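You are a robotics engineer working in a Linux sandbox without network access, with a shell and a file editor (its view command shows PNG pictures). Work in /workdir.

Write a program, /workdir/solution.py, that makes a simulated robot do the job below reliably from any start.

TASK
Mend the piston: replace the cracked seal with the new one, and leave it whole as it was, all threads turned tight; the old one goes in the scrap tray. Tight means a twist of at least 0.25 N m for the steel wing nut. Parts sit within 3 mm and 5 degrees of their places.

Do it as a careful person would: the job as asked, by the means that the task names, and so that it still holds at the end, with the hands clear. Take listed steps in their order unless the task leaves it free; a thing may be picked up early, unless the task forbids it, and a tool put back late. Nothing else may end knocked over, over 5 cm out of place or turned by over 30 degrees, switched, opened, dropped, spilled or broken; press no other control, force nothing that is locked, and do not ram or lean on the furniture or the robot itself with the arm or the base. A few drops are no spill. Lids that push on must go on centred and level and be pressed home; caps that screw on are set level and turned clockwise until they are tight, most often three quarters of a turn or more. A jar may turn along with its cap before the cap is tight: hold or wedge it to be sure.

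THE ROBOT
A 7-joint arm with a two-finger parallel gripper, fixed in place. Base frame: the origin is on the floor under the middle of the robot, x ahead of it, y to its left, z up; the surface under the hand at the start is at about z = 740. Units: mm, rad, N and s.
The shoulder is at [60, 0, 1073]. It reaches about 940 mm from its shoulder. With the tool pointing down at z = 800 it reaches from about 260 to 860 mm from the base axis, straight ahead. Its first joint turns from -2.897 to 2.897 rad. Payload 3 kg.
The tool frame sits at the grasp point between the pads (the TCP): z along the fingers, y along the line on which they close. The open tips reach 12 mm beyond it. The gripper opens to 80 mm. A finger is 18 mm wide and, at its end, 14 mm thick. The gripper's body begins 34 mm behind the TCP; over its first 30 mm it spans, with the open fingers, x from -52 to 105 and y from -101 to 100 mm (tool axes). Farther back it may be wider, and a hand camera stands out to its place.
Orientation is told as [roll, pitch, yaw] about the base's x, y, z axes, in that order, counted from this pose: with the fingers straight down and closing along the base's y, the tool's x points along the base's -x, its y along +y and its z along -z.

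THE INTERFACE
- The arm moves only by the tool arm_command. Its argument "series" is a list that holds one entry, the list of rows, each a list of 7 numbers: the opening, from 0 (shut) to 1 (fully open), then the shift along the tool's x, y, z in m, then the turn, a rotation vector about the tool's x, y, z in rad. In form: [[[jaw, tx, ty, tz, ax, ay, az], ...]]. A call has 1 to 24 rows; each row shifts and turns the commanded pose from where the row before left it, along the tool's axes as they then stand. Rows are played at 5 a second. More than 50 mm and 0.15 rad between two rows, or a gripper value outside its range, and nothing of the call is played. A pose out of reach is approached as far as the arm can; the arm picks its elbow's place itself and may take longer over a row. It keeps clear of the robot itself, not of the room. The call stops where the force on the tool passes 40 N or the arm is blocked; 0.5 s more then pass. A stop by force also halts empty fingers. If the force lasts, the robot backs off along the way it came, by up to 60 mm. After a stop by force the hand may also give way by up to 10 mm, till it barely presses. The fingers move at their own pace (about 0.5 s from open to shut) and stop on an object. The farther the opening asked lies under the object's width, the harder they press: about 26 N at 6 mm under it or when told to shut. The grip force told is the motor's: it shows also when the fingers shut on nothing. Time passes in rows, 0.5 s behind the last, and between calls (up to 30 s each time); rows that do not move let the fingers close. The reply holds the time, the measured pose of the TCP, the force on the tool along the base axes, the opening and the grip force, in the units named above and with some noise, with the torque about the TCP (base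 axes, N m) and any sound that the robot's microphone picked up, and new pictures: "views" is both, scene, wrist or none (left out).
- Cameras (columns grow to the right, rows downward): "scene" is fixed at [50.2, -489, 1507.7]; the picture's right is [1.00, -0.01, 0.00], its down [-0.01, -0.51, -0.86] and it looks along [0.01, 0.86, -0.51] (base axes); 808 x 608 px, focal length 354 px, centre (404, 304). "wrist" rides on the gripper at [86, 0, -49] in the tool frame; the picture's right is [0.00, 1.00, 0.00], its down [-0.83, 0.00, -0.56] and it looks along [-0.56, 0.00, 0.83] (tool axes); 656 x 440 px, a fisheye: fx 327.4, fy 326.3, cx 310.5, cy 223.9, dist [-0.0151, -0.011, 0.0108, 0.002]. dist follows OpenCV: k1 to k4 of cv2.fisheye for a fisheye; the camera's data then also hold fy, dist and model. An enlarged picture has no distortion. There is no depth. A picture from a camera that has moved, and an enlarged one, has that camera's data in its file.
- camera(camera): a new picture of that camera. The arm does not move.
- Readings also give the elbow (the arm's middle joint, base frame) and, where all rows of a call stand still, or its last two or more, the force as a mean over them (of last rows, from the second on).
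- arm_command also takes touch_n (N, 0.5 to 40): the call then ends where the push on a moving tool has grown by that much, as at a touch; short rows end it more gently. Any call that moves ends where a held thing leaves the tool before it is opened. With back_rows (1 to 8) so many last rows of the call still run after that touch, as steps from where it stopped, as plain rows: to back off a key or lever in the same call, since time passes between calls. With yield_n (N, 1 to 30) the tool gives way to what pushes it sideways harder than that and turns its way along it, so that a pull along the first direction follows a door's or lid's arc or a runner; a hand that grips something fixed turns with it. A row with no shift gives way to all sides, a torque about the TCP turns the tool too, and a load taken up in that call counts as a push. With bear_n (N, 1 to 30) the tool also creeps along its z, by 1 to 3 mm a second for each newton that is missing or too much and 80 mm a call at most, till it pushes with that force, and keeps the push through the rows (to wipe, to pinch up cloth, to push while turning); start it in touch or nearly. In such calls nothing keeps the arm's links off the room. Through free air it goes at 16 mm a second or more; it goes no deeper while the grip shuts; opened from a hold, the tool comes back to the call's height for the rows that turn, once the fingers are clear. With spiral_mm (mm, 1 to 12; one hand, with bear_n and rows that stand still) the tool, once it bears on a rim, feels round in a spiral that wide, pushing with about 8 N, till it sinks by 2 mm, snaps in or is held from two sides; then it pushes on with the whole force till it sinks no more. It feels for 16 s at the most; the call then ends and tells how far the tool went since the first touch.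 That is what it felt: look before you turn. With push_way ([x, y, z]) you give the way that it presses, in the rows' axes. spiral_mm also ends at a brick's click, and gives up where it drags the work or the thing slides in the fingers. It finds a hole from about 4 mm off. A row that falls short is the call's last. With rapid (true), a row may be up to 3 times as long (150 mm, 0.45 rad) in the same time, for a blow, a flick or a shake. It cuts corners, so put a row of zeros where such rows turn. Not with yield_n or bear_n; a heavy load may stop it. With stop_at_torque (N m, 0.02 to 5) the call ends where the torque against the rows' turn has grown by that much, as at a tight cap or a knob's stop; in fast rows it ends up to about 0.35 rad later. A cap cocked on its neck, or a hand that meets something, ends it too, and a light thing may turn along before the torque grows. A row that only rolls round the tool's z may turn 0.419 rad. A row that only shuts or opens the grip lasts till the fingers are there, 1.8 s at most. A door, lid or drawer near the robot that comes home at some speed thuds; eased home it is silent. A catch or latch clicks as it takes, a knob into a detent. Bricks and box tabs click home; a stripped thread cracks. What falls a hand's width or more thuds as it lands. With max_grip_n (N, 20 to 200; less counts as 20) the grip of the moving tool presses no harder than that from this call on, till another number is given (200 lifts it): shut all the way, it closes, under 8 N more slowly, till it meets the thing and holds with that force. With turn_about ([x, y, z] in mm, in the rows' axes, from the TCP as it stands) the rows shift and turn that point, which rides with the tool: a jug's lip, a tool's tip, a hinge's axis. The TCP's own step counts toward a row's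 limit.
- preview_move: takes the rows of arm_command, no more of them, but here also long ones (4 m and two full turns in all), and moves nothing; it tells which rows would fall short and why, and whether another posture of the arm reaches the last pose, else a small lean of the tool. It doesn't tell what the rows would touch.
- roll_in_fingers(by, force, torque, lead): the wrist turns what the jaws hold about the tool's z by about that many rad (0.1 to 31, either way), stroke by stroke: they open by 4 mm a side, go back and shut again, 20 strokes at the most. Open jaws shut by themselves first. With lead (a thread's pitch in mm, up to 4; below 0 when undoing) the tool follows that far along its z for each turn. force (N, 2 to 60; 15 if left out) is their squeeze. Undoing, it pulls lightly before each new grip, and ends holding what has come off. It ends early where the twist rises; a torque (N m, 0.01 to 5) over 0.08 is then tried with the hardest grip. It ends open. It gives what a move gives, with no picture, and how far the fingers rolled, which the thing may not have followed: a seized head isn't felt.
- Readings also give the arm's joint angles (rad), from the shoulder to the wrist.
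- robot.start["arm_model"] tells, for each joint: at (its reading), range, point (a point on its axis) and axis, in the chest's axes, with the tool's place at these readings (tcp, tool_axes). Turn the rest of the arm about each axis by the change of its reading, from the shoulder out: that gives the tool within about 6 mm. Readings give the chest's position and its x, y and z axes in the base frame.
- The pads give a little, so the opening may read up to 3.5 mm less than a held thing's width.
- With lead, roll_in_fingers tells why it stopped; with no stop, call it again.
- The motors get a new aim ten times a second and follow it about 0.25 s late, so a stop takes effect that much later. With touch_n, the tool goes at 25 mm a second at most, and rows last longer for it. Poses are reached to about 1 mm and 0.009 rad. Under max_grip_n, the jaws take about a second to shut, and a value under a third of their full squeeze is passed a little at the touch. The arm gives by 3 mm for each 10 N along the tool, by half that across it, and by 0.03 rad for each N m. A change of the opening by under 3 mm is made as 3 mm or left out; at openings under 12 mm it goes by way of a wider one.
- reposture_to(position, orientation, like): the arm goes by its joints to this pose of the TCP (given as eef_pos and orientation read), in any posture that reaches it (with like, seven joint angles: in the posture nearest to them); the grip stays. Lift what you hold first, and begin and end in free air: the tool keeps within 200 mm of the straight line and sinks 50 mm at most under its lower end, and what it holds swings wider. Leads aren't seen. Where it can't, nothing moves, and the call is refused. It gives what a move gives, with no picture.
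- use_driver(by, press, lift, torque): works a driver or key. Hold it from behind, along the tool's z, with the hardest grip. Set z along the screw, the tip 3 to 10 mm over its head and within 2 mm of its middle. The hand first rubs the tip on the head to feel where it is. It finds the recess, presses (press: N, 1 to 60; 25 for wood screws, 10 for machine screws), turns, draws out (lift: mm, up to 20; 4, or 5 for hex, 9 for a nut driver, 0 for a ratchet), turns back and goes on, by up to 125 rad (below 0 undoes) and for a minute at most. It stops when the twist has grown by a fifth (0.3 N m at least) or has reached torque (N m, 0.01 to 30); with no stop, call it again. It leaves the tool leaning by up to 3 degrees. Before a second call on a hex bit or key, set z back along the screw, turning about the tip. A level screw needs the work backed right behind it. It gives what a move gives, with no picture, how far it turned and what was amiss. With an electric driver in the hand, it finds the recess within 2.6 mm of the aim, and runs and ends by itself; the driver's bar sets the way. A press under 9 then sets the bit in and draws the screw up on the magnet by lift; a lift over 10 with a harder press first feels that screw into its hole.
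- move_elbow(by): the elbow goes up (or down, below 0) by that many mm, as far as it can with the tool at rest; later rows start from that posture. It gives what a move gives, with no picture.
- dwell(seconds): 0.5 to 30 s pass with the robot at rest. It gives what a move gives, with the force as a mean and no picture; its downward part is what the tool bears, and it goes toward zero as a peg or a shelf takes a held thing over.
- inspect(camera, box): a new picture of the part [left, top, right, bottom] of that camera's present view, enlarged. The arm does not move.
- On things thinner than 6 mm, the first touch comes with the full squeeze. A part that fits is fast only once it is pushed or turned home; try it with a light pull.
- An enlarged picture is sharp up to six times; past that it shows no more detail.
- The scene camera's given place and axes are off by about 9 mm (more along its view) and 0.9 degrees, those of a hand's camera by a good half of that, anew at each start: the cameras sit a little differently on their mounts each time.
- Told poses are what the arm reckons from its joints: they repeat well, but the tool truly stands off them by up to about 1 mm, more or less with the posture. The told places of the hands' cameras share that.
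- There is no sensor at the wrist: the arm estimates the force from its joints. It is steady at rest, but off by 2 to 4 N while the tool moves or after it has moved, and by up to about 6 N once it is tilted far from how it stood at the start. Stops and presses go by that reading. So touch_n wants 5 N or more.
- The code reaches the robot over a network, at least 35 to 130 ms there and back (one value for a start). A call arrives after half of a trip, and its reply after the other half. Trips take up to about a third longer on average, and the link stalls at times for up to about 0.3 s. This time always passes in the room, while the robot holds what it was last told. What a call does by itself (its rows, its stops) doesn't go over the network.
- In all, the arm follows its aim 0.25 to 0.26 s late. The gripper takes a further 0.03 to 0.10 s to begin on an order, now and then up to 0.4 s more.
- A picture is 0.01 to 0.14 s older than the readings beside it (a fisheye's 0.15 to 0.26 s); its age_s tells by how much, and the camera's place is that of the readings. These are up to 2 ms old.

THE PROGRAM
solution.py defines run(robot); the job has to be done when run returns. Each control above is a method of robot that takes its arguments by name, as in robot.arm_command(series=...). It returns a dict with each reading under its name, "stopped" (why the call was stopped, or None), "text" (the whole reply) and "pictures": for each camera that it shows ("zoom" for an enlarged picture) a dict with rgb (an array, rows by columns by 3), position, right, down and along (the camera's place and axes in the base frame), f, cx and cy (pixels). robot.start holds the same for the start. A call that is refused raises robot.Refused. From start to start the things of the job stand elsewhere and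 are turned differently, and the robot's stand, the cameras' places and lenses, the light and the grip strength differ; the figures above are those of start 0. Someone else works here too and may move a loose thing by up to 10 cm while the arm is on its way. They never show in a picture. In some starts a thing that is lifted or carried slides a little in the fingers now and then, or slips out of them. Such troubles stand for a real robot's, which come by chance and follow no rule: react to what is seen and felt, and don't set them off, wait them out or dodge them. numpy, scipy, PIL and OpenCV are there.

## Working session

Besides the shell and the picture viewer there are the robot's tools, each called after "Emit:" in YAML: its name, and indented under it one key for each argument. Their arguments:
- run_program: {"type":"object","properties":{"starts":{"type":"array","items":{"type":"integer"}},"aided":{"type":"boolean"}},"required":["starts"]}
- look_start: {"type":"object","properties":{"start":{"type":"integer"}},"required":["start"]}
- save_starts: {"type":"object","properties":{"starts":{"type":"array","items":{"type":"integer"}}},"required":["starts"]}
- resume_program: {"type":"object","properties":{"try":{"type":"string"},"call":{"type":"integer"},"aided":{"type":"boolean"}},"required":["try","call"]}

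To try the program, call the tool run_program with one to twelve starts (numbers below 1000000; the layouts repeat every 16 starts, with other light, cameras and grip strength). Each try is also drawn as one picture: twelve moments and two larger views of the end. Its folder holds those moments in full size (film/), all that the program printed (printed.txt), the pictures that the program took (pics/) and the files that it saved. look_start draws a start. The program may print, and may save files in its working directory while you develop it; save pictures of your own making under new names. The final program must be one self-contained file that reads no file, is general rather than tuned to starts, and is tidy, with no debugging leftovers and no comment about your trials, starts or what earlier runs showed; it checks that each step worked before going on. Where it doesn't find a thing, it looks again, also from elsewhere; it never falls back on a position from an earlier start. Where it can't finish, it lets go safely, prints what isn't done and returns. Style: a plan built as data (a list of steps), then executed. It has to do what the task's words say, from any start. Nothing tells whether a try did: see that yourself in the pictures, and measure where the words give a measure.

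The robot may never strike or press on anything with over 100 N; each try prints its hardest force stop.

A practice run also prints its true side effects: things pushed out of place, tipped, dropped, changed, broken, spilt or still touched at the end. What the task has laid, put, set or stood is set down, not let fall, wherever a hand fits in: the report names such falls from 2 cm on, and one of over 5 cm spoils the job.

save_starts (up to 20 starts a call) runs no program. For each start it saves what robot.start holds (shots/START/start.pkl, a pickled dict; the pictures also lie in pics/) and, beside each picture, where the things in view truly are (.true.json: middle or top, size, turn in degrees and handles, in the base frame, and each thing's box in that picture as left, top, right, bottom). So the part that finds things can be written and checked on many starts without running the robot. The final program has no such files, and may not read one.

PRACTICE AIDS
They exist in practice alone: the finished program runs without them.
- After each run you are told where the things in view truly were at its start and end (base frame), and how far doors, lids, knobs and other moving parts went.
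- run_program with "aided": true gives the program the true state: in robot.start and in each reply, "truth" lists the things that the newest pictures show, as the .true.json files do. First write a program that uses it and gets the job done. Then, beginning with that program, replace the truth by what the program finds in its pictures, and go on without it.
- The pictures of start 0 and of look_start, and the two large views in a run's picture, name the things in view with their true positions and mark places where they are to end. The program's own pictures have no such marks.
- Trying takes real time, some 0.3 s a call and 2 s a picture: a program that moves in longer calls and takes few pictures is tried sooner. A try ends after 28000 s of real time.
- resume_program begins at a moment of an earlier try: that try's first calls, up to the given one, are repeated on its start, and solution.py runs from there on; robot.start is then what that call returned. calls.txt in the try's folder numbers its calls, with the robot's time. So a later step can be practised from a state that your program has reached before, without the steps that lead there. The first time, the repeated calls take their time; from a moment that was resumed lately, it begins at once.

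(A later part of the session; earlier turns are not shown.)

Emit:
run_program:
  starts: [2012,2013,2014,2015,51228,51229,51227,73456,73457,73461,73466,73470]

```text
start 2012: the program ran to its end; ended at 590 s after 403 calls; force stops 0; side effects: none; picture: runs/039_start2012/film.png
truly, at the start (base frame, mm): backing plate middle [658.0, 304.0, 813.0], turned -45.0 degrees; new seal middle [811.0, 248.0, 749.0], turned -21.0 degrees; brass follower middle [658.0, 304.0, 835.0], turned -45.0 degrees; steel wing nut middle [658.0, 304.0, 864.0], turned -45.0 degrees; cracked seal middle [658.0, 304.0, 825.0], turned -45.0 degrees; scrap tray top [634.0, 185.0, 744.0], turned -106.0 degrees
truly, at the end (base frame, mm): backing plate middle [658.0, 304.0, 813.0], turned -45.0 degrees; new seal middle [657.0, 305.0, 825.0], turned -43.0 degrees; brass follower middle [658.0, 304.0, 835.0], turned -41.0 degrees; steel wing nut middle [658.0, 304.0, 864.0], turned -47.0 degrees; cracked seal middle [635.0, 185.0, 753.0], turned -129.0 degrees; scrap tray top [634.0, 185.0, 744.0], turned -106.0 degrees; scrap tray middle [634.0, 185.0, 754.0], turned -106.0 degrees
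The piston has its new seal, and the cracked one is in the scrap tray.

start 2013: the program ran to its end; ended at 725 s after 508 calls; force stops 0; side effects: none; picture: runs/039_start2013/film.png
truly, at the start (base frame, mm): new seal middle [849.0, -250.0, 749.0], turned -27.0 degrees; brass follower middle [780.0, -200.0, 835.0], turned -90.0 degrees; steel wing nut middle [780.0, -200.0, 864.0], turned -90.0 degrees; cracked seal middle [780.0, -200.0, 825.0], turned -90.0 degrees; scrap tray top [790.0, 50.0, 744.0], turned -90.0 degrees
truly, at the end (base frame, mm): backing plate middle [780.0, -200.0, 813.0], turned -90.0 degrees; new seal middle [780.0, -201.0, 825.0], turned 150.0 degrees; brass follower middle [780.0, -200.0, 835.0], turned -83.0 degrees; steel wing nut middle [780.0, -200.0, 864.0], turned -92.0 degrees; cracked seal middle [789.0, 50.0, 753.0], turned -41.0 degrees; scrap tray top [790.0, 50.0, 744.0], turned -90.0 degrees; scrap tray middle [790.0, 50.0, 754.0], turned -90.0 degrees
Trouble: the new seal is no longer where it was.
The piston has its new seal, and the cracked one is in the scrap tray.

start 2014: the program ran to its end; ended at 614 s after 425 calls; force stops 0; side effects: none; picture: runs/039_start2014/film.png
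truly, at the start (base frame, mm): backing plate middle [658.0, 445.0, 813.0], turned -45.0 degrees; new seal middle [708.0, 152.0, 749.0], turned -97.0 degrees; brass follower middle [658.0, 445.0, 835.0], turned -45.0 degrees; steel wing nut middle [658.0, 445.0, 864.0], turned -45.0 degrees; cracked seal middle [658.0, 445.0, 825.0], turned -45.0 degrees; scrap tray top [488.0, 629.0, 744.0], turned -45.0 degrees
truly, at the end (base frame, mm): backing plate middle [657.0, 446.0, 813.0], turned -45.0 degrees; new seal middle [658.0, 447.0, 825.0], turned -73.0 degrees; brass follower middle [657.0, 446.0, 835.0], turned -45.0 degrees; steel wing nut middle [658.0, 445.0, 864.0], turned -48.0 degrees; cracked seal middle [489.0, 631.0, 753.0], turned -71.0 degrees; scrap tray top [488.0, 629.0, 744.0], turned -45.0 degrees
The piston has its new seal, and the cracked one is in the scrap tray.

start 2015: the program ran to its end; ended at 678 s after 465 calls; force stops 0; side effects: none; picture: runs/039_start2015/film.png
truly, at the start (base frame, mm): backing plate middle [693.0, 339.0, 813.0], turned -45.0 degrees; new seal middle [836.0, 238.0, 749.0], turned -74.0 degrees; brass follower middle [693.0, 339.0, 835.0], turned -45.0 degrees; steel wing nut middle [693.0, 339.0, 864.0], turned -45.0 degrees; cracked seal middle [693.0, 339.0, 825.0], turned -45.0 degrees; scrap tray top [523.0, 523.0, 744.0], turned -45.0 degrees
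truly, at the end (base frame, mm): backing plate middle [693.0, 339.0, 813.0], turned -45.0 degrees; new seal middle [694.0, 340.0, 825.0], turned -72.0 degrees; brass follower middle [693.0, 339.0, 835.0], turned -22.0 degrees; steel wing nut middle [693.0, 339.0, 864.0], turned -45.0 degrees; cracked seal middle [523.0, 525.0, 753.0], turned 5.0 degrees; scrap tray top [523.0, 523.0, 744.0], turned -45.0 degrees; scrap tray middle [523.0, 523.0, 754.0], turned -45.0 degrees
Trouble: the follower is no longer where it was.
The piston has its new seal, and the cracked one is in the scrap tray.

start 51228: the program ran to its end; ended at 611 s after 434 calls; force stops 0; side effects: none; picture: runs/039_start51228/film.png
truly, at the start (base frame, mm): backing plate middle [658.0, 304.0, 813.0], turned -45.0 degrees; new seal middle [811.0, 248.0, 749.0], turned -21.0 degrees; brass follower middle [658.0, 304.0, 835.0], turned -45.0 degrees; steel wing nut middle [658.0, 304.0, 864.0], turned -45.0 degrees; cracked seal middle [658.0, 304.0, 825.0], turned -45.0 degrees; scrap tray top [634.0, 185.0, 744.0], turned -106.0 degrees
truly, at the end (base frame, mm): backing plate middle [658.0, 304.0, 813.0], turned -44.0 degrees; new seal middle [658.0, 304.0, 825.0], turned -27.0 degrees; brass follower middle [658.0, 304.0, 835.0], turned -41.0 degrees; steel wing nut middle [658.0, 304.0, 864.0], turned -47.0 degrees; cracked seal middle [634.0, 185.0, 753.0], turned -128.0 degrees; scrap tray top [634.0, 185.0, 744.0], turned -106.0 degrees; scrap tray middle [634.0, 185.0, 754.0], turned -106.0 degrees
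Trouble: the fingers did not get hold of the wing nut.
Trouble: the wing nut slipped out of the fingers.
The piston has its new seal, and the cracked one is in the scrap tray.

start 51229: the program ran to its end; ended at 664 s after 457 calls; force stops 0; side effects: none; picture: runs/039_start51229/film.png
truly, at the start (base frame, mm): backing plate middle [780.0, -200.0, 813.0], turned -90.0 degrees; new seal middle [849.0, -250.0, 749.0], turned -27.0 degrees; brass follower middle [780.0, -200.0, 835.0], turned -90.0 degrees; steel wing nut middle [780.0, -200.0, 864.0], turned -90.0 degrees; cracked seal middle [780.0, -200.0, 825.0], turned -90.0 degrees; scrap tray top [790.0, 50.0, 744.0], turned -90.0 degrees
truly, at the end (base frame, mm): backing plate middle [780.0, -200.0, 813.0], turned -90.0 degrees; new seal middle [781.0, -200.0, 825.0], turned -176.0 degrees; brass follower middle [780.0, -200.0, 835.0], turned -83.0 degrees; steel wing nut middle [780.0, -200.0, 864.0], turned 89.0 degrees; cracked seal middle [790.0, 50.0, 753.0], turned -41.0 degrees; scrap tray top [790.0, 50.0, 744.0], turned -90.0 degrees; scrap tray middle [790.0, 50.0, 754.0], turned -90.0 degrees
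Trouble: the wing nut slipped out of the fingers.
Trouble: the new seal slipped out of the fingers.
Trouble: the follower did not go down the rod.
The piston has its new seal, and the cracked one is in the scrap tray.

start 51227: the program ran to its end; ended at 566 s after 403 calls; force stops 0; side effects: none; picture: runs/039_start51227/film.png
truly, at the start (base frame, mm): backing plate middle [680.0, -100.0, 813.0], turned -90.0 degrees; new seal middle [491.0, -164.0, 749.0], turned 74.0 degrees; brass follower middle [680.0, -100.0, 835.0], turned -90.0 degrees; steel wing nut middle [680.0, -100.0, 864.0], turned -90.0 degrees; cracked seal middle [680.0, -100.0, 825.0], turned -90.0 degrees; scrap tray top [690.0, 150.0, 744.0], turned -90.0 degrees; scrap tray middle [690.0, 150.0, 754.0], turned -90.0 degrees
truly, at the end (base frame, mm): backing plate middle [680.0, -101.0, 813.0], turned -90.0 degrees; new seal middle [680.0, -101.0, 825.0], turned 86.0 degrees; brass follower middle [680.0, -100.0, 835.0], turned -77.0 degrees; steel wing nut middle [680.0, -100.0, 864.0], turned -88.0 degrees; cracked seal middle [691.0, 149.0, 753.0], turned -44.0 degrees; scrap tray top [690.0, 150.0, 744.0], turned -90.0 degrees
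Trouble: the follower slipped out of the fingers.
Trouble: the follower slipped out of the fingers.
The piston has its new seal, and the cracked one is in the scrap tray.

start 73456: the program ran to its end; ended at 619 s after 455 calls; force stops 0; side effects: none; picture: runs/039_start73456/film.png
truly, at the start (base frame, mm): backing plate middle [622.0, 481.0, 813.0], turned -45.0 degrees; new seal middle [717.0, 374.0, 749.0], turned 32.0 degrees; brass follower middle [622.0, 481.0, 835.0], turned -45.0 degrees; steel wing nut middle [622.0, 481.0, 864.0], turned -45.0 degrees; cracked seal middle [622.0, 481.0, 825.0], turned -45.0 degrees; scrap tray top [453.0, 665.0, 744.0], turned -45.0 degrees
truly, at the end (base frame, mm): backing plate middle [622.0, 481.0, 813.0], turned -45.0 degrees; new seal middle [623.0, 482.0, 825.0], turned 73.0 degrees; brass follower middle [623.0, 480.0, 835.0], turned -45.0 degrees; steel wing nut middle [622.0, 481.0, 864.0], turned -43.0 degrees; cracked seal middle [453.0, 665.0, 753.0], turned -11.0 degrees; scrap tray top [453.0, 665.0, 744.0], turned -45.0 degrees
The piston has its new seal, and the cracked one is in the scrap tray.

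start 73457: the program ran to its end; ended at 592 s after 403 calls; force stops 0; side effects: none; picture: runs/039_start73457/film.png
truly, at the start (base frame, mm): backing plate middle [622.0, 410.0, 813.0], turned -45.0 degrees; new seal middle [522.0, 312.0, 749.0], turned -25.0 degrees; brass follower middle [622.0, 410.0, 835.0], turned -45.0 degrees; steel wing nut middle [622.0, 410.0, 864.0], turned -45.0 degrees; cracked seal middle [622.0, 410.0, 825.0], turned -45.0 degrees; scrap tray top [452.0, 594.0, 744.0], turned -45.0 degrees; scrap tray middle [452.0, 594.0, 754.0], turned -45.0 degrees
truly, at the end (base frame, mm): backing plate middle [622.0, 411.0, 813.0], turned -44.0 degrees; new seal middle [623.0, 411.0, 825.0], turned -23.0 degrees; brass follower middle [621.0, 411.0, 835.0], turned -32.0 degrees; steel wing nut middle [622.0, 410.0, 864.0], turned -45.0 degrees; cracked seal middle [453.0, 595.0, 753.0], turned -69.0 degrees; scrap tray top [452.0, 594.0, 744.0], turned -45.0 degrees
Trouble: the follower is no longer where it was.
The piston has its new seal, and the cracked one is in the scrap tray.

start 73461: the program ran to its end; ended at 619 s after 429 calls; force stops 0; side effects: none; picture: runs/039_start73461/film.png
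truly, at the start (base frame, mm): backing plate middle [587.0, 375.0, 813.0], turned -45.0 degrees; new seal middle [548.0, 178.0, 749.0], turned -125.0 degrees; brass follower middle [587.0, 375.0, 835.0], turned -45.0 degrees; steel wing nut middle [587.0, 375.0, 864.0], turned -45.0 degrees; cracked seal middle [587.0, 375.0, 825.0], turned -45.0 degrees; scrap tray top [417.0, 559.0, 744.0], turned -45.0 degrees
truly, at the end (base frame, mm): backing plate middle [587.0, 375.0, 813.0], turned -45.0 degrees; new seal middle [587.0, 375.0, 825.0], turned -166.0 degrees; brass follower middle [587.0, 375.0, 835.0], turned -43.0 degrees; steel wing nut middle [587.0, 375.0, 864.0], turned -52.0 degrees; cracked seal middle [418.0, 559.0, 753.0], turned 16.0 degrees; scrap tray top [417.0, 559.0, 744.0], turned -45.0 degrees
Trouble: the cracked seal slipped out of the fingers.
Trouble: the new seal slipped out of the fingers.
Trouble: the wing nut is no longer where it was.
The piston has its new seal, and the cracked one is in the scrap tray.

start 73466: the program ran to its end; ended at 595 s after 394 calls; force stops 0; side effects: none; picture: runs/039_start73466/film.png
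truly, at the start (base frame, mm): backing plate middle [658.0, 304.0, 813.0], turned -45.0 degrees; new seal middle [597.0, 223.0, 749.0], turned 56.0 degrees; brass follower middle [658.0, 304.0, 835.0], turned -45.0 degrees; steel wing nut middle [658.0, 304.0, 864.0], turned -45.0 degrees; cracked seal middle [658.0, 304.0, 825.0], turned -45.0 degrees; scrap tray top [488.0, 488.0, 744.0], turned -45.0 degrees
truly, at the end (base frame, mm): backing plate middle [658.0, 304.0, 813.0], turned -44.0 degrees; new seal middle [658.0, 304.0, 825.0], turned 61.0 degrees; brass follower middle [657.0, 304.0, 835.0], turned -41.0 degrees; steel wing nut middle [658.0, 304.0, 864.0], turned -49.0 degrees; cracked seal middle [488.0, 487.0, 753.0], turned 8.0 degrees; scrap tray top [488.0, 488.0, 744.0], turned -45.0 degrees; scrap tray middle [488.0, 488.0, 754.0], turned -45.0 degrees
The piston has its new seal, and the cracked one is in the scrap tray.

start 73470: the program ran to its end; ended at 630 s after 440 calls; force stops 0; side effects: none; picture: runs/039_start73470/film.png
truly, at the start (base frame, mm): backing plate middle [658.0, 446.0, 813.0], turned -45.0 degrees; new seal middle [708.0, 152.0, 749.0], turned -97.0 degrees; brass follower middle [658.0, 446.0, 835.0], turned -45.0 degrees; steel wing nut middle [658.0, 446.0, 864.0], turned -45.0 degrees; cracked seal middle [658.0, 446.0, 825.0], turned -45.0 degrees; scrap tray top [488.0, 629.0, 744.0], turned -45.0 degrees
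truly, at the end (base frame, mm): backing plate middle [658.0, 446.0, 813.0], turned -45.0 degrees; new seal middle [657.0, 446.0, 825.0], turned -74.0 degrees; brass follower middle [657.0, 446.0, 835.0], turned -31.0 degrees; steel wing nut middle [658.0, 446.0, 864.0], turned -44.0 degrees; cracked seal middle [487.0, 630.0, 753.0], turned -71.0 degrees; scrap tray top [488.0, 629.0, 744.0], turned -45.0 degrees
Trouble: the follower slipped out of the fingers.
The piston has its new seal, and the cracked one is in the scrap tray.
```

```bash
cd /workdir; grep -oh "heard: [a-z ,]*" runs/03[4-9]_*/log.txt | sort | uniq -c; grep -c "leant" runs/03[4-9]_*/log.txt | grep -v ":0"; echo final twists: $(for r in runs/03[45689]_*; do grep " twist " $r/log.txt | tail -1 | awk '{print $NF}'; done | sort -n | tr '\n' ' '); n=$(grep -n "did not go down" runs/039_start51229/log.txt | head -1 | cut -d: -f1); sed -n "$((n-8)),$((n+16))p" runs/039_start51229/log.txt | cut -c1-150; echo; n=$(grep -n "no longer" runs/039_start2013/log.txt | head -1 | cut -d: -f1); tail -n +$((n-4)) runs/039_start2013/log.txt | grep -v "#" | head -48 | cut -c1-120
```

```text
     20 heard: thud
final twists: 0.58 0.58 0.59 0.59 0.59 0.59 0.59 0.59 0.59 0.60 0.60 0.60 0.61 0.61 0.61 0.61 0.62 0.62 0.62 0.62 0.62 0.63 0.63 0.64 0.64 0.64 0.64 0.64 0.65 0.66 0.66 0.66 0.66 0.67 0.67 0.68 0.68 0.69 0.69 0.70 0.70 0.70 0.70 0.70 0.72 0.72 0.73 0.74 0.74 0.75 0.75 0.77 0.77 0.79 0.81
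 415.4       #279 3  [779.1, -199.6, 899.1] [0.005, -0.007, -0.271] F [-0.5, 0.1, -0.5] Tz 0.28 o 22.1 
 416.6       #280 1  [780.3, -199.8, 908.8] [0.0, 0.002, -0.271] F [-0.7, -0.8, -1.6] Tz 0.15 o 22.1 
 417.4       #281 3  [781.1, -200.4, 899.4] [0.0, 0.0, -0.271] F [-0.5, -1.0, -0.6] Tz 0.12 o 22.1 
 418.6       #282 1  [779.3, -199.6, 908.1] [0.005, -0.005, -0.271] F [0.5, -1.9, -1.2] Tz 0.0 o 22.1 
 419.4       #283 3  [779.7, -199.8, 898.9] [0.005, -0.007, -0.27] F [0.0, 0.4, 0.1] Tz 0.15 o 22.1 
 421.6   match 058_follower [ 0.06 -0.06 28.85] yaw 171.0 tilt 179.6 share 0.91 moved [16.22  0.09  5.14] cpu 0.6
 421.6   check_grip [ 0.06 -0.06 28.85] axis [  -6.35    0.3  -999.98]
 421.6       #286 21 {'touch_n': 6.0} [779.6, -200.4, 863.6] [0.005, -0.005, -0.27] F [1.5, 0.0, 2.8] Tz 0.19 o 22.1 ['stopped in row 14: the force on
 425.6 PRINT Trouble: the follower did not go down the rod.
 425.6 recover 
 425.6       #287 3  [779.4, -199.7, 920.3] [0.005, -0.007, -0.271] F [-0.6, -0.3, -0.5] Tz 0.04 o 22.1 
 427.0       #288 6  [740.2, -189.8, 940.7] [0.0, 0.0, 0.522] F [1.1, 0.8, -1.1] Tz 0.05 o 22.1 
 428.8 seated follower
 428.8 put_on follower
 429.8   match 059_follower [ 0.21 -0.05 28.84] yaw 170.9 tilt 179.3 share 0.94 moved [16.45  0.01  5.  ] cpu 0.6
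 429.8   check_grip [ 0.21 -0.05 28.84] axis [ -11.5    -0.26 -999.93]
 429.8   roomiest [ 779.87 -200.13  933.17] [-0.27 -0.   -0.01  0.  ] room 22.0
 429.8       #291 6  [779.2, -199.8, 932.9] [0.0, -0.012, -0.267] F [-1.5, 0.7, -0.9] Tz 0.17 o 22.1 
 432.3       #292 1  [779.3, -200.1, 909.4] [0.002, -0.01, -0.278] F [-0.3, -0.1, -0.3] Tz 0.14 o 22.1 
 433.2       #293 3  [779.6, -200.0, 899.1] [0.002, -0.01, -0.276] F [-1.9, 0.0, -0.2] Tz 0.11 o 22.1 
 435.5   match 060_follower [ 0.19 -0.05 28.84] yaw 171.0 tilt 179.4 share 0.93 moved [16.3  -0.    4.91] cpu 0.5
 435.5   check_grip [ 0.19 -0.05 28.84] axis [ -10.57    0.08 -999.94]
 435.5       #296 21 {'touch_n': 6.0} [779.9, -200.5, 848.8] [0.001, -0.01, -0.267] F [-0.1, -0.3, 2.5] Tz 0.13 o 22.1 ['stopped in row 21: the force 
 441.1       #297 1  [779.9, -200.5, 848.9] [0.001, -0.01, -0.267] F [0.0, -0.2, 2.1] Tz 0.13 o 46.0 
 442.1 seated follower

 299.1   match 044_cup [ 850.18 -243.29  740.46] yaw 4.1 tilt 0.0 share 0.05 moved [1.98 6.75 0.31] cpu 0.5
 299.1 PRINT Trouble: the new seal is no longer where it was.
 299.1 recover 
 301.3 seated new seal
 301.3 put_on new seal
 301.3 pick_up new seal
 301.3   roomiest [ 791.01 -231.9   919.84] [-0.31  0.   -0.    0.  ] room 22.0
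 307.5   match 045_cup [ 804.88 -207.13  740.53] yaw -0.8 tilt 0.0 share 0.12 moved [-43.31  42.92   0.69] cpu 0.6
 307.5   match 046_cup [ 801.73 -208.72  768.86] yaw 101.9 tilt 159.7 share 0.20 moved [-46.46  38.52  22.13] cpu 5.2
 307.5   wide 47 [ 791.2 -231.5  919.4]
 307.5   spots orange [[895.0, -187.0]]
 307.5   roomiest [ 806.77 -167.62  919.84] [-0.22  0.   -0.    0.  ] room 22.0
 316.0   match 048_cup [ 890.23 -188.8   740.24] yaw 1.2 tilt 0.0 share 0.89 moved [-4.35 -1.46  0.4 ] cpu 0.7
 316.0   roomiest [ 890.23 -188.8   759.24] [ 2.66 -0.2  -0.37  0.  ] room 4.5
 316.0   roomiest [ 890.23 -188.8   759.24] [ 2.66 -0.2  -0.37  0.  ] room 4.5
 316.0   roomiest [ 889.24 -162.82  760.24] [ 0.04  0.01 -0.36  0.  ] room 0.0
 316.0   roomiest [ 889.24 -162.82  760.24] [ 0.04  0.01 -0.36  0.  ] room 0.0
 316.0   roomiest [ 896.   -163.45  760.24] [ 2.92 -0.09 -0.41  0.  ] room 13.3
 316.0   roomiest [ 890.23 -188.8   759.24] [ 2.66 -0.2  -0.37  0.  ] room 4.5
 316.0   roomiest [ 890.23 -188.8   759.24] [ 2.66 -0.2  -0.37  0.  ] room 4.5
 316.0   roomiest [ 889.24 -162.82  760.24] [ 0.04  0.01 -0.36  0.  ] room 0.0
 316.0   roomiest [ 889.24 -162.82  760.24] [ 0.04  0.01 -0.36  0.  ] room 0.0
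 316.0   roomiest [ 896.   -163.45  760.24] [ 2.92 -0.09 -0.41  0.  ] room 13.3
 327.5   match 049_cup [ 890.35 -188.56  739.89] yaw -2.7 tilt 0.0 share 0.92 moved [ 0.11  0.24 -0.36] cpu 0.5
 327.5 grasp new seal  
 339.5   match 050_cup [-6.43 25.1  19.24] yaw -10.6 tilt 156.0 share 0.87 moved [10.51 -0.9   8.58] cpu 0.7
 339.5   check_grip [-6.43 25.1  19.24] axis [ 406.83   -5.79 -913.49]
 339.5   match 051_cup [-6.36 25.08 19.22] yaw -10.5 tilt 156.1 share 0.87 moved [ 9.81 -0.02  6.97] cpu 0.7
 339.5   check_grip [-6.36 25.08 19.22] axis [ 405.53   -5.59 -914.07]
 339.5   free_spot [588.   100.   739.84]
 347.5   wide 52 [586.5  98.  939.9]
 347.5 bring_over 
 347.5   roomiest [594.62  75.84 760.13] [ 0.19 -0.08  0.41  0.  ] room 22.0
 351.8   match 053_cup [-6.37 25.08 19.23] yaw -12.0 tilt 156.1 share 0.95 moved [ 9.73 -0.01  6.96] cpu 0.7
 351.8   check_grip [-6.37 25.08 19.23] axis [ 405.76   -8.23 -913.94]
 351.8 set_down   
 359.7   match 054_cup [587.04  98.71 740.05] yaw 0.9 tilt 0.0 share 0.93 moved [-0.96 -1.29  0.21] cpu 0.5
 359.7 pick_up new seal
 359.7   roomiest [587.04  98.71 919.84] [ 0.19  0.   -0.    0.  ] room 22.0
 364.2   match 055_cup [586.61  98.39 740.26] yaw -0.6 tilt 0.0 share 0.88 moved [-0.43 -0.32  0.42] cpu 0.7
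 364.2   roomiest [586.61  98.39 759.26] [ 0.18  0.   -0.    0.  ] room 22.0
 364.2   roomiest [586.61  98.39 759.26] [ 0.18  0.   -0.    0.  ] room 22.0
 369.6   match 056_cup [586.79  98.59 740.21] yaw 0.4 tilt 0.0 share 0.92 moved [ 0.18  0.2  -0.05] cpu 0.5
 369.6 grasp new seal  
 382.1   match 057_cup [ 0.12 -0.   18.86] yaw -170.8 tilt 179.4 share 0.84 moved [10.71 -0.    3.33] cpu 0.8
 382.1   check_grip [ 0.12 -0.   18.86] axis [  -7.58   -6.01 -999.95]
 382.1   roomiest [ 779.75 -200.32  922.7 ] [-0.27 -0.01 -0.01  0.  ] room 22.0
 391.7   match 058_cup [ 0.13  0.01 18.88] yaw -171.9 tilt 179.5 share 0.90 moved [10.68  0.01  3.24] cpu 0.8
```

```bash
cd /workdir; cat dev/build.sh; dev/build.sh final; wc -l solution.py; grep -n -i -E "pickle|hook|open\(|truth|debug|start [0-9]" solution.py | head -20; python3 -m py_compile solution.py && echo ok
```

```text
#!/bin/bash
cd /workdir; cat src/*.py > /tmp/clean.py
if [ "$1" = final ]; then cp /tmp/clean.py solution.py; else cat /tmp/clean.py dev/hook.py $1 > solution.py; fi
python3 -c "exec(open('/workdir/solution.py').read().replace(\"open('log.txt', 'a')\",'None'))" && wc -l /tmp/clean.py
1526 /tmp/clean.py
1526 solution.py
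653:    def open(self, width):
713:        self.arm.open(80)
1163:        self.arm.open(opening)
1177:            self.arm.open(OVER_WINGS.width)
1194:        self.arm.open(opening)
1206:            self.arm.open(part.hold.width + 22)
1213:                self.arm.open(part.hold.width + 22)
1264:        self.arm.open(self.arm.opening + 10)
1291:        self.arm.open(80)
1338:        self.arm.open(SWING_OPENING if part is NUT else part.hold.width + 22)
1362:            self.arm.open(SWING_OPENING)
1420:                self.arm.open(SWING_OPENING)
1450:            self.arm.open(self.arm.opening + 25)
1462:            self.arm.open(80)
ok
```

```bash
cd /workdir; sed -n 1,520p solution.py
```

```text
"""Replace the cracked seal of a pump piston that stands in a bench clamp.

The wing nut and the follower are set aside, the cracked seal goes in the scrap
tray, and the new seal, the follower and the nut go back on the rod.  Things are
found by colour in a plan view of the bench and then measured by fitting their
outlines to enlarged pictures of the wrist camera.  Units: mm, rad, N.
"""
from contextlib import suppress
from dataclasses import dataclass, replace
from functools import cached_property, lru_cache
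from itertools import product
from typing import Callable

import cv2
import numpy as np
from numpy.linalg import inv, norm
from scipy.spatial.transform import Rotation


class Trouble(Exception):
    """A step did not go as meant; it can be tried again."""


class Stuck(Trouble):
    """A joint of the arm is at its end."""


class Slip(Trouble):
    def __init__(self, part):
        super().__init__(f"the {part.name} slipped out of the fingers")
        self.part = part


# ------------------------------------------------------------------ geometry

UP = np.array([0.0, 0.0, 1.0])
FINGERS_DOWN = np.diag([-1.0, 1.0, -1.0])
SHOULDER = np.array([60.0, 0.0, 1073.0])
MID_YAW = np.pi / 4         # hand's yaw, from the arm's bearing, with the last joint in mid range
YAW_SWING = 2.6             # usable turn to either side of that


def frame(place=(0, 0, 0), axes=None):
    pose = np.eye(4)
    pose[:3, 3] = place
    if axes is not None:
        pose[:3, :3] = axes
    return pose


def turn(vector):
    return Rotation.from_rotvec(vector).as_matrix()


def turn_of(pose):
    return Rotation.from_matrix(pose[:3, :3]).as_rotvec()


def carry(pose, points):
    return points @ pose[:3, :3].T + pose[:3, 3]


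def shifted(pose, by):
    return frame(pose[:3, 3] + by, pose[:3, :3])


def raised(pose, by):
    return shifted(pose, by * UP)


def spun(pose, about, angle):
    """The pose turned about the plumb line through a place."""
    return frame(about + turn(angle * UP) @ (pose[:3, 3] - about), turn(angle * UP) @ pose[:3, :3])


def nudged(pose, change):
    """The pose shifted by change[:3] and turned about its own origin by change[3:]."""
    return frame(pose[:3, 3] + change[:3], turn(change[3:6]) @ pose[:3, :3])


def unit(vectors):
    return vectors / np.maximum(norm(vectors, axis=-1, keepdims=True), 1e-9)


def heading(angle):
    return np.array([np.cos(angle), np.sin(angle), 0.0])


def wrap(angle, period=2 * np.pi):
    return (angle + period / 2) % period - period / 2


def apart(a, b):
    """Distance in plan."""
    return norm(np.asarray(a)[..., :2] - np.asarray(b)[..., :2], axis=-1)


def bearing(place):
    return np.arctan2(place[1] - SHOULDER[1], place[0] - SHOULDER[0])


def swing(a, b):
    """The shortest rotation vector that takes direction a to direction b."""
    across = np.cross(a, b)
    return unit(across) * np.arctan2(norm(across), a @ b)


def yaw_of(pose):
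    return np.arctan2(pose[1, 0], pose[0, 0])


def fallen(pose):
    return pose[2, 2] < 0.98


def tool_pose(place, yaw, lean=(0, 0, 0)):
    return frame(place, turn(lean) @ turn(yaw * UP) @ FINGERS_DOWN)


def yaw_and_lean(tool):
    """The inverse of tool_pose, with the yaw counted as the last joint reaches it."""
    lean = swing(-UP, tool[:3, 2])
    middle = bearing(tool[:3, 3]) + MID_YAW
    return middle + wrap(yaw_of(turn(-lean) @ tool[:3, :3] @ FINGERS_DOWN) - middle), lean


def wrist_pose(tool):
    """The tool's pose without the last joint's turn."""
    return tool_pose(tool[:3, 3], bearing(tool[:3, 3]), yaw_and_lean(tool)[1])


def in_reach(tool):
    flange = tool[:3, 3] - 207 * tool[:3, 2] - SHOULDER
    wrist = flange - 88 * unit(flange - (flange @ tool[:3, 2]) * tool[:3, 2])
    twist = yaw_and_lean(tool)[0] - bearing(tool[:3, 3]) - MID_YAW
    outward = tool[:3, 2] @ heading(bearing(tool[:3, 3]))
    return norm(wrist) < 708 and apart(tool[:3, 3], SHOULDER) > 270 and abs(twist) < YAW_SWING and outward < 0.42


def way(start, goal, pace, twist):
    """Tool poses from start to goal in even steps, round the robot and within the last joint's range."""
    a, b = (np.r_[bearing(pose[:3, 3]), apart(pose[:3, 3], SHOULDER), pose[2, 3], np.hstack(yaw_and_lean(pose))]
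            for pose in (start, goal))
    length = norm((b - a)[:3] * [max(a[1], b[1]), 1, 1])
    count = int(np.ceil(max(length / pace, (abs(b[3] - a[3]) + norm(b[4:] - a[4:])) / twist, 1) - 1e-6))
    return [tool_pose([*(SHOULDER + radius * heading(angle))[:2], z], yaw, lean)
            for angle, radius, z, yaw, *lean in np.linspace(a, b, count + 1)[1:]]


def grid(*spans):
    """All combinations of values from -span to span, for each (span, step)."""
    axes = [np.arange(-np.floor(span / step), np.floor(span / step) + 1) * step for span, step in spans]
    return np.stack(np.meshgrid(*axes, indexing="ij"), -1).reshape(-1, len(spans))


# -------------------------------------------------------------------- shapes

class Shape:
    """A rigid thing: outlines (r, z) turned about z, straight edges, solid blocks and a pair of wings."""

    CELL, FLOOR = 0.1, -60.0    # of the (r, z) sections

    def __init__(self, outlines=(), wires=(), blocks=(), wing=None, spacing=1.5):
        self.outlines = [np.array(outline, float) for outline in outlines]
        self.blocks = np.array(blocks, float).reshape(-1, 2, 3)
        self.wing = None if wing is None else np.array(wing, float)
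        self.wires = list(wires)
        self.spacing = spacing
        if wing is not None:
            for side, face in product((-1, 1), (-WING_HALF, WING_HALF)):
                corners = [(side * x, face, z) for x, z in wing]
                self.wires += zip(corners, corners[1:])

    def _section(self, outlines):
        mask = np.zeros((1400, 320), np.uint8)
        for outline in outlines:
            cv2.fillPoly(mask, [np.round((outline - [0, self.FLOOR]) / self.CELL).astype(np.int32)], 1)
        return cv2.erode(mask, np.ones((7, 7), np.uint8)) > 0

    @cached_property
    def _sections(self):
        return self._section(self.outlines), self._section([] if self.wing is None else [self.wing])

    def _solid(self, points):
        """Whether each point lies within an outline or a wing."""
        x, y, z = np.moveaxis(points, -1, 0)
        body, wing = self._sections
        row = np.clip((z - self.FLOOR) / self.CELL + 0.5, 0, body.shape[0] - 1).astype(int)
        radius, span = (np.minimum(r / self.CELL + 0.5, body.shape[1] - 1).astype(int)
                        for r in (np.hypot(x, y), abs(x)))
        return body[row, radius] | wing[row, span] & (abs(y) < WING_HALF)

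    def distance(self, points):
        """From each point to the nearest block."""
        points = points[..., None, :]
        beyond = np.maximum(np.maximum(self.blocks[:, 0] - points, points - self.blocks[:, 1]), 0)
        return norm(beyond, axis=-1).min(-1)

    def hides(self, eye, points, margin=0.0):
        """Whether the thing, with its blocks grown by the margin, lies between the eye and each point."""
        rate = 1 / (points - eye + 1e-9)
        hidden = np.zeros(len(points), bool)
        for low, high in self.blocks:
            a, b = (low - margin - eye) * rate, (high + margin - eye) * rate
            hidden |= np.maximum(np.minimum(a, b).max(1), 0) < np.minimum(np.maximum(a, b).min(1), 1)
        if self.outlines:
            steps = 0.6 + 0.2 * np.arange(110)[:, None] ** 1.3
            hidden |= self._solid(points[:, None] + unit(eye - points)[:, None] * steps).any(1)
        return hidden

    def _along(self, a, b):
        a, b = np.array(a, float), np.array(b, float)
        count = max(1, round(norm(b - a) / self.spacing))
        return a + np.outer((np.arange(count) + 0.5) / count, b - a), np.tile(unit(b - a), (count, 1))

    def _ring(self, radius, z):
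        angle = np.linspace(0, 2 * np.pi, round(2 * np.pi * radius / self.spacing), endpoint=False)
        outward = np.column_stack([np.cos(angle), np.sin(angle), 0 * angle])
        return radius * outward + z * UP, np.cross(UP, outward)

    def _corners(self, sharp):
        """The outlines' sharp or blunt corners, each with the directions of the two sides that meet there."""
        for outline in self.outlines:
            sides = unit(np.roll(outline, -1, 0) - outline)
            for corner, before, after in zip(outline, np.roll(sides, 1, 0), sides):
                if corner[0] > 0 and (before @ after < 0.76) == sharp:
                    yield corner, before, after

    @cached_property
    def creases(self):
        """Points on the sharp edges, and the edges' directions there."""
        pieces = [self._along(a, b) for a, b in self.wires]
        pieces += [self._ring(*corner) for corner, _, _ in self._corners(sharp=True)]
        return [np.vstack(column) for column in zip(*pieces)]

    @cached_property
    def skin(self):
        """Points on all edges, sharp or blunt."""
        return np.vstack([self.creases[0], *(self._ring(*corner)[0] for corner, _, _ in self._corners(sharp=False))])

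    @cached_property
    def ball(self):
        """The middle and the radius of a ball that holds the thing."""
        middle = (self.skin.min(0) + self.skin.max(0)) / 2
        return middle, norm(self.skin - middle, axis=1).max()

    def lowest(self, pose):
        return carry(pose, self.skin)[:, 2].min()

    def stood_on(self, place, axes):
        """The pose with these axes in which the thing rests on a place, with its middle over it."""
        pose = frame(axes=axes)
        return shifted(pose, place - [*carry(pose, self.ball[0])[:2], self.lowest(pose)])

    def edges(self, eye):
        """The sharp edges and the contours of the round faces, as seen from this place."""
        pieces = [self.creases]
        for corner, *sides in self._corners(sharp=False):
            points, tangents = self._ring(*corner)
            outward, sight = np.cross(tangents, UP), eye - points
            facing = [((dz * outward - dr * UP) * sight).sum(1) > 0 for dr, dz in sides]
            pieces.append((points[facing[0] != facing[1]], tangents[facing[0] != facing[1]]))
        for outline in self.outlines:
            for (r0, z0), (r1, z1) in zip(outline, outline[1:]):
                if z1 - z0 < 2:
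                    continue
                cosine = (r0 + (r1 - r0) * (eye[2] - z0) / (z1 - z0)) / max(np.hypot(*eye[:2]), 1e-6)
                for side in (-1, 1) if abs(cosine) < 1 else ():
                    outward = heading(np.arctan2(eye[1], eye[0]) + side * np.arccos(cosine))
                    pieces.append(self._along(r0 * outward + z0 * UP, r1 * outward + z1 * UP))
        return [np.vstack(column) for column in zip(*pieces)]


def lifted(outline, by):
    return [(r, z + by) for r, z in outline]


def rectangle(half_x, half_y, z, corner=13.0):
    """The four sides as wires, without the rounded corners."""
    x, y = half_x - corner, half_y - corner
    return ([((-x, s * half_y, z), (x, s * half_y, z)) for s in (-1, 1)]
            + [((s * half_x, -y, z), (s * half_x, y, z)) for s in (-1, 1)])


def mirrored(blocks):
    """The blocks and their mirror images across y = 0."""
    return list(blocks) + [((x0, -y1, z0), (x1, -y0, z1)) for (x0, y0, z0), (x1, y1, z1) in blocks]


def hand(opening, extra=()):
    """The gripper in the tool frame: fingers, body, the box on its flank and the arm's last link."""
    y = opening / 2
    fingers = [((-9, y, -6), (9, y + 14.5, 12)), ((-9, y + 8, -16), (9, y + 27, -6)),
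               ((-9, y + 16, -34), (9, y + 40, -16))]
    return Shape(blocks=mirrored(fingers) + [
        ((-24, -101, -55), (24, 101, -34)), ((-33, -104, -105), (33, 104, -55)),
        ((-52, -20, -95), (-20, 20, -38)), ((-46, -46, -165), (46, 46, -105)),
        ((-32, -90, -165), (32, 0, -105)), *extra])


def pads(opening):
    """The edges of the two finger pads that face the wrist camera."""
    wires = []
    for side in (-1, 1):
        edges = [((8.7, 9.36, -4.9), (8.7, 9.36, 7)), ((8.7, 14.24, -4.9), (8.7, 14.24, 7)),
                 ((8, 0.7, 10.07), (8, 9.5, 10.07)), ((8.7, 0.7, -5.6), (8.7, 9.5, -5.6)),
                 ((-8.7, 0.7, -5.6), (-8.7, 8, -5.6)), ((-8.2, -0.18, -5.6), (-4.5, -0.18, -5.6)),
                 ((7.7, 8.28, -5.6), (-6.7, 8.28, -5.6))]
        wires += [[(x, side * (opening / 2 + y), z) for x, y, z in edge] for edge in edges]
    return Shape(wires=wires, spacing=0.8)


@dataclass(frozen=True, eq=False)
class Thing:
    """Something that stands on the bench; its frame has the origin in the middle of its foot."""
    name: str
    shape: Shape
    colour: str
    area: tuple             # least and greatest that it covers in a plan view, mm^2
    yaws: int               # headings to try within half a turn

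    def standing(self, place):
        return [frame(place, turn(np.pi * k / self.yaws * UP)) for k in range(self.yaws)]


@dataclass(frozen=True)
class Hold:
    """A way to grip a part."""
    height: float           # of the TCP along the part's axis
    width: float            # between the pads
    yaws: tuple = ()        # of the hand from the part's x; none given means any
    offset: float = 0.0     # of the TCP from the part's axis, along the line on which the fingers close
    drag: float = 0.0       # the TCP stands this much farther out, and a closing finger pulls the part to it


@dataclass(frozen=True, eq=False)
class Part(Thing):
    """A part of the piston."""
    seat: float             # height of its foot over the backing plate
    hold: Hold
    other_holds: tuple      # for where the hand has little room
    side_holds: tuple       # for when it has fallen over or leans on something
    falls: tuple            # how it may then lie: its tilt about x, and its roll about its axis

    def lying(self, place):
        return [self.shape.stood_on(place, turn(yaw * UP) @ turn([tilt, 0, 0]) @ turn(roll * UP))
                for tilt, roll in self.falls for yaw in np.arange(0, 2 * np.pi, 0.22 / np.sin(tilt))]


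ANY_TILT = tuple((tilt, 0) for tilt in np.linspace(0.3, 3.14, 11))
WING_HALF = 2.0
WING = [(11, 2.2), (13, 2.2), (24, 15), (24.8, 17.5), (24, 25), (22.5, 27.4), (20, 28.1),
        (12.5, 26.6), (11, 25.2), (8, 14)]
CUP = Shape([[(5.75, 0), (23.3, 0), (27.1, 1.55), (28.35, 4.8), (28.4, 19), (26.85, 19), (22.9, 4), (5.75, 4)]])
NUT = Part("wing nut", Shape([[(5.15, 0), (11, 0), (11, 14), (5.15, 14)]], wing=WING), "steel", (250, 5000), 24,
           seat=34, hold=Hold(14, 22, (0,)),
           other_holds=(Hold(14, 22, (-0.55, -0.3, 0.3, 0.55)), Hold(24, 49, (np.pi / 2,))),
           side_holds=(Hold(18, 48),), falls=((1.57, 0), (1.57, -0.35), (1.57, 0.35), (2.13, 0)))
FOLLOWER = Part("follower", Shape([[(5.5, 0), (22.85, 0), (22.85, 6), (12, 6), (12, 30), (5.5, 30)]]),
                "orange", (400, 5000), 1, seat=4, hold=Hold(29, 24), other_holds=(),
                side_holds=(Hold(22, 24),), falls=ANY_TILT)
BY_THE_WALL = tuple(Hold(20, 4.5, (), 26 * side, drag * side) for drag in (0, 26) for side in (1, -1))
OLD_SEAL = Part("cracked seal", CUP, "dull", (600, 7000), 1, seat=0, hold=Hold(19, 56.5), other_holds=BY_THE_WALL,
                side_holds=(Hold(14, 56.5), *BY_THE_WALL), falls=ANY_TILT)
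NEW_SEAL = replace(OLD_SEAL, name="new seal", colour="orange", area=(400, 7000))
TRAY_EDGES = rectangle(64.6, 54.6, 27.5) + rectangle(62.2, 52.2, 27) + rectangle(62.8, 52.8, 0)
TRAY = Thing("scrap tray", Shape(wires=TRAY_EDGES, blocks=[((-62, -52, 1), (62, 52, 24))], spacing=3.0),
             "red", (5000, 30000), 12)
TRAY_FLOOR = 4.0

# The piston's frame has the origin on top of the backing plate and x along the nut's wings.
ROD_TOP = 48.0
ROD = [(0, 0), (4.8, 0), (4.8, 47.1), (3.9, ROD_TOP), (0, ROD_TOP)]
PLATE = [(0, -6), (25.95, -6), (25.95, 0), (0, 0)]
PLATE_OVER_BENCH = 76.0
THREAD_PITCH, THREAD_LENGTH = 1.5, 9.0
WING_LEAD = 0.63            # the thread is this much longer than its whole turns
CLAMP = Shape(wires=rectangle(57, 12, -67, 0) + rectangle(34, 30, -66, 0) + rectangle(27, 25, -36, 0))
CLAMP_AREA = (1500, 16000)


@lru_cache(None)
def piston_with(*parts):
    """The rod and the backing plate with these parts on their seats."""
    return Shape([PLATE, ROD] + [lifted(part.shape.outlines[0], part.seat) for part in parts],
                 wing=lifted(WING, NUT.seat) if NUT in parts else None)


def piston_bounds(*parts):
    """Blocks that hold the clamp and the piston with these parts."""
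    blocks = [((-28, -28, -76), (28, 28, 19 if parts else 0)), ((-5, -5, 0), (5, 5, ROD_TOP))]
    blocks += [((-r, -r, 0), (r, r, top)) for part, r, top in ((FOLLOWER, 12, 34), (NUT, 24, 62)) if part in parts]
    return Shape(blocks=blocks)


# The wrist and the forearm's knuckle on its left, in a tool frame with x toward the robot.
WRIST = Shape(blocks=[((-55, -75, -280), (145, 75, -158)), ((30, 0, -265), (200, 135, -150))])
KNUCKLE = np.array([88, 130, -160])
CAMERA_BLOCK = (30, -24, -105), (106, 24, -34)
OVERHANGS = np.array([(106, 0, -34), (-52, 0, -38), (0, 101, -34), (0, -101, -34)])     # first to meet the bench
LOAD_BLOCK = (-30, -30, -16), (30, 30, 34)


# ------------------------------------------------------------------ pictures

SHIFT_AND_YAW = (3, 3, 3, 0, 0, 0.2)            # how far a fit may move a thing that stands upright
SHIFT_AND_TURN = (3, 3, 3, 0.1, 0.1, 0.2)       # and one that has fallen over


class View:
    """One picture of the wrist camera, with the pose that the tool had."""

    def __init__(self, picture, tool):
        self.picture, self.tool = picture, tool
        self.centre = np.array([picture["cx"], picture["cy"]])
        self.focal = np.array([picture["f"], picture.get("fy", picture["f"])])
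        self.size = np.array(picture["rgb"].shape[1::-1])
        self._responses = {}

    def pixels(self, points):
        """Where points, given in the camera's frame, fall in the picture."""
        flat = points[..., :2] / np.maximum(points[..., 2:], 1e-3)
        if self.picture.get("model") == "fisheye":
            radius = np.maximum(norm(flat, axis=-1, keepdims=True), 1e-9)
            angle = np.arctan(radius)
            flat = flat / radius * angle * np.polyval([*self.picture["dist"][::-1], 1], angle ** 2)
        return self.centre + self.focal * flat

    def shows(self, pixels, margin=4):
        return ((pixels > margin) & (pixels < self.size - 1 - margin)).all(-1)

    def project(self, points, tangents):
        """The pixels of edge points and the edges' normals in the picture."""
        pixels = self.pixels(points)
        along = unit(self.pixels(points + 0.01 * tangents) - pixels)
        return pixels, along[:, ::-1] * [-1, 1]

    @cached_property
    def slopes(self):
        tone = cv2.GaussianBlur(16 * np.sqrt(self.picture["rgb"].astype(np.float32) + 4), (0, 0), 1.3)
        return cv2.Sobel(tone, -1, 1, 0) / 8, cv2.Sobel(tone, -1, 0, 1) / 8

    @staticmethod
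    def _contrast(slope_x, slope_y, nx, ny):
        """The change of colour along a normal, and a rating from 0 to 1 as an edge with that normal."""
        across = np.sqrt(((slope_x * nx + slope_y * ny) ** 2).sum(-1))
        along = np.sqrt(((slope_x * ny - slope_y * nx) ** 2).sum(-1))
        clear = np.maximum(across - 2 * along - 0.4, 0)
        return across, clear / (clear + 2)

    def response(self, slack):
        """For eight directions, how clear an edge lies within `slack` pixels of each pixel."""
        if slack not in self._responses:
            disc = cv2.getStructuringElement(cv2.MORPH_ELLIPSE, (2 * slack + 1,) * 2)
            angles = np.arange(8, dtype=np.float32) * np.float32(np.pi / 8)
            ratings = [self._contrast(*self.slopes, np.cos(a), np.sin(a))[1] for a in angles]
            self._responses[slack] = np.pad(
                [cv2.GaussianBlur(cv2.dilate(rating, disc), (0, 0), 0.7 * slack) for rating in ratings],
                ((0, 0), (1, 1), (1, 1)))
        return self._responses[slack]

    def nearest_edges(self, pixels, normals, reach):
        """For each point, the offset along its normal to the best edge within reach, and its rating."""
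        steps = np.arange(-np.ceil(reach) - 0.5, np.ceil(reach) + 0.6, 0.5)
        probe = (pixels[:, None] + steps[:, None] * normals[:, None]).astype(np.float32)
        slopes = [cv2.remap(slope, probe, None, cv2.INTER_LINEAR) for slope in self.slopes]
        across, rating = self._contrast(*slopes, normals[:, :1, None], normals[:, 1:, None])
        before, here, after = across[:, :-2], across[:, 1:-1], across[:, 2:]
        rating = rating[:, 1:-1] * ((here > before) & (here >= after))
        best = np.arange(len(pixels)), (rating * np.exp(-(steps[1:-1] / reach) ** 2)).argmax(1)
        bend = np.minimum((before - 2 * here + after)[best], -1e-6)
        return steps[1:-1][best[1]] + np.clip(0.25 * (before - after)[best] / bend, -0.5, 0.5), rating[best]


def visible_edges(shape, pose, view, screens=()):
    """The shape's edges that the view shows, without doubles; all poses are in the camera's frame."""
    points, tangents = shape.edges(inv(pose)[:3, 3])
    seen = carry(pose, points)
    keep = view.shows(view.pixels(seen)) & (seen[:, 2] > 20)
    for body, place in [*screens, (shape, pose)]:
        keep[keep] = ~body.hides(inv(place)[:3, 3], carry(inv(place), seen[keep]))
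    cells = np.round(seen[keep, :2] / seen[keep, 2:] * pose[2, 3] / (0.6 * shape.spacing))
    keep = np.flatnonzero(keep)[np.sort(np.unique(cells @ [1, 1j], return_index=True)[1])]
    return points[keep], tangents[keep]


def rate_shifts(shape, pose, view, screens, shifts, step):
    """How well the shape's edges agree with the picture under each shift (all in the camera's frame)."""
    points, tangents = visible_edges(shape, pose, view, screens)
    if len(points) < 20:
        return np.zeros(len(shifts))
    some = np.linspace(0, len(points) - 1, min(len(points), 160)).astype(int)
    points = carry(pose, points[some])
    normals = view.project(points, tangents[some] @ pose[:3, :3].T)[1]
    direction = np.round(np.arctan2(normals[:, 1], normals[:, 0]) * 8 / np.pi).astype(int) % 8
    response = view.response(max(1, round(0.45 * step * view.focal[0] / pose[2, 3])))
    ratings = []
    for batch in np.array_split(shifts, 1 + len(shifts) // 4000):
        pixels = np.clip(view.pixels(points + batch[:, None]) + 1.5, 0, view.size + 1).astype(int)
        ratings.append(response[direction, pixels[..., 1], pixels[..., 0]].mean(1))
    return np.concatenate(ratings)


def adjust(sightings, poses, spread, reaches):
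    """Find the parameters x for which the shapes lie best on the pictures' edges.

    sightings holds (shape, view, screens); poses(x) gives each shape's pose in its camera's frame;
    spread is how far each parameter may be off.  Returns x and, for each sighting, the share of
    the shape's edges that was found, which is low too where the shape is mostly hidden.
    """
    spread = np.asarray(spread, float)
    x, free = np.zeros(len(spread)), np.flatnonzero(spread)
    edges = [visible_edges(shape, pose, view, screens)
             for (shape, view, screens), pose in zip(sightings, poses(x))]
    if min(len(points) for points, _ in edges) < 20:
        return x, np.zeros(len(sightings))
    for reach in np.repeat(reaches, 2):
        normal, pull, found = np.diag(spread[free] ** -2.0), -x[free] / spread[free] ** 2, []
        variants = [poses(x + 1e-4 * np.eye(len(x))[k]) for k in free]
        for i, pose in enumerate(poses(x)):
```

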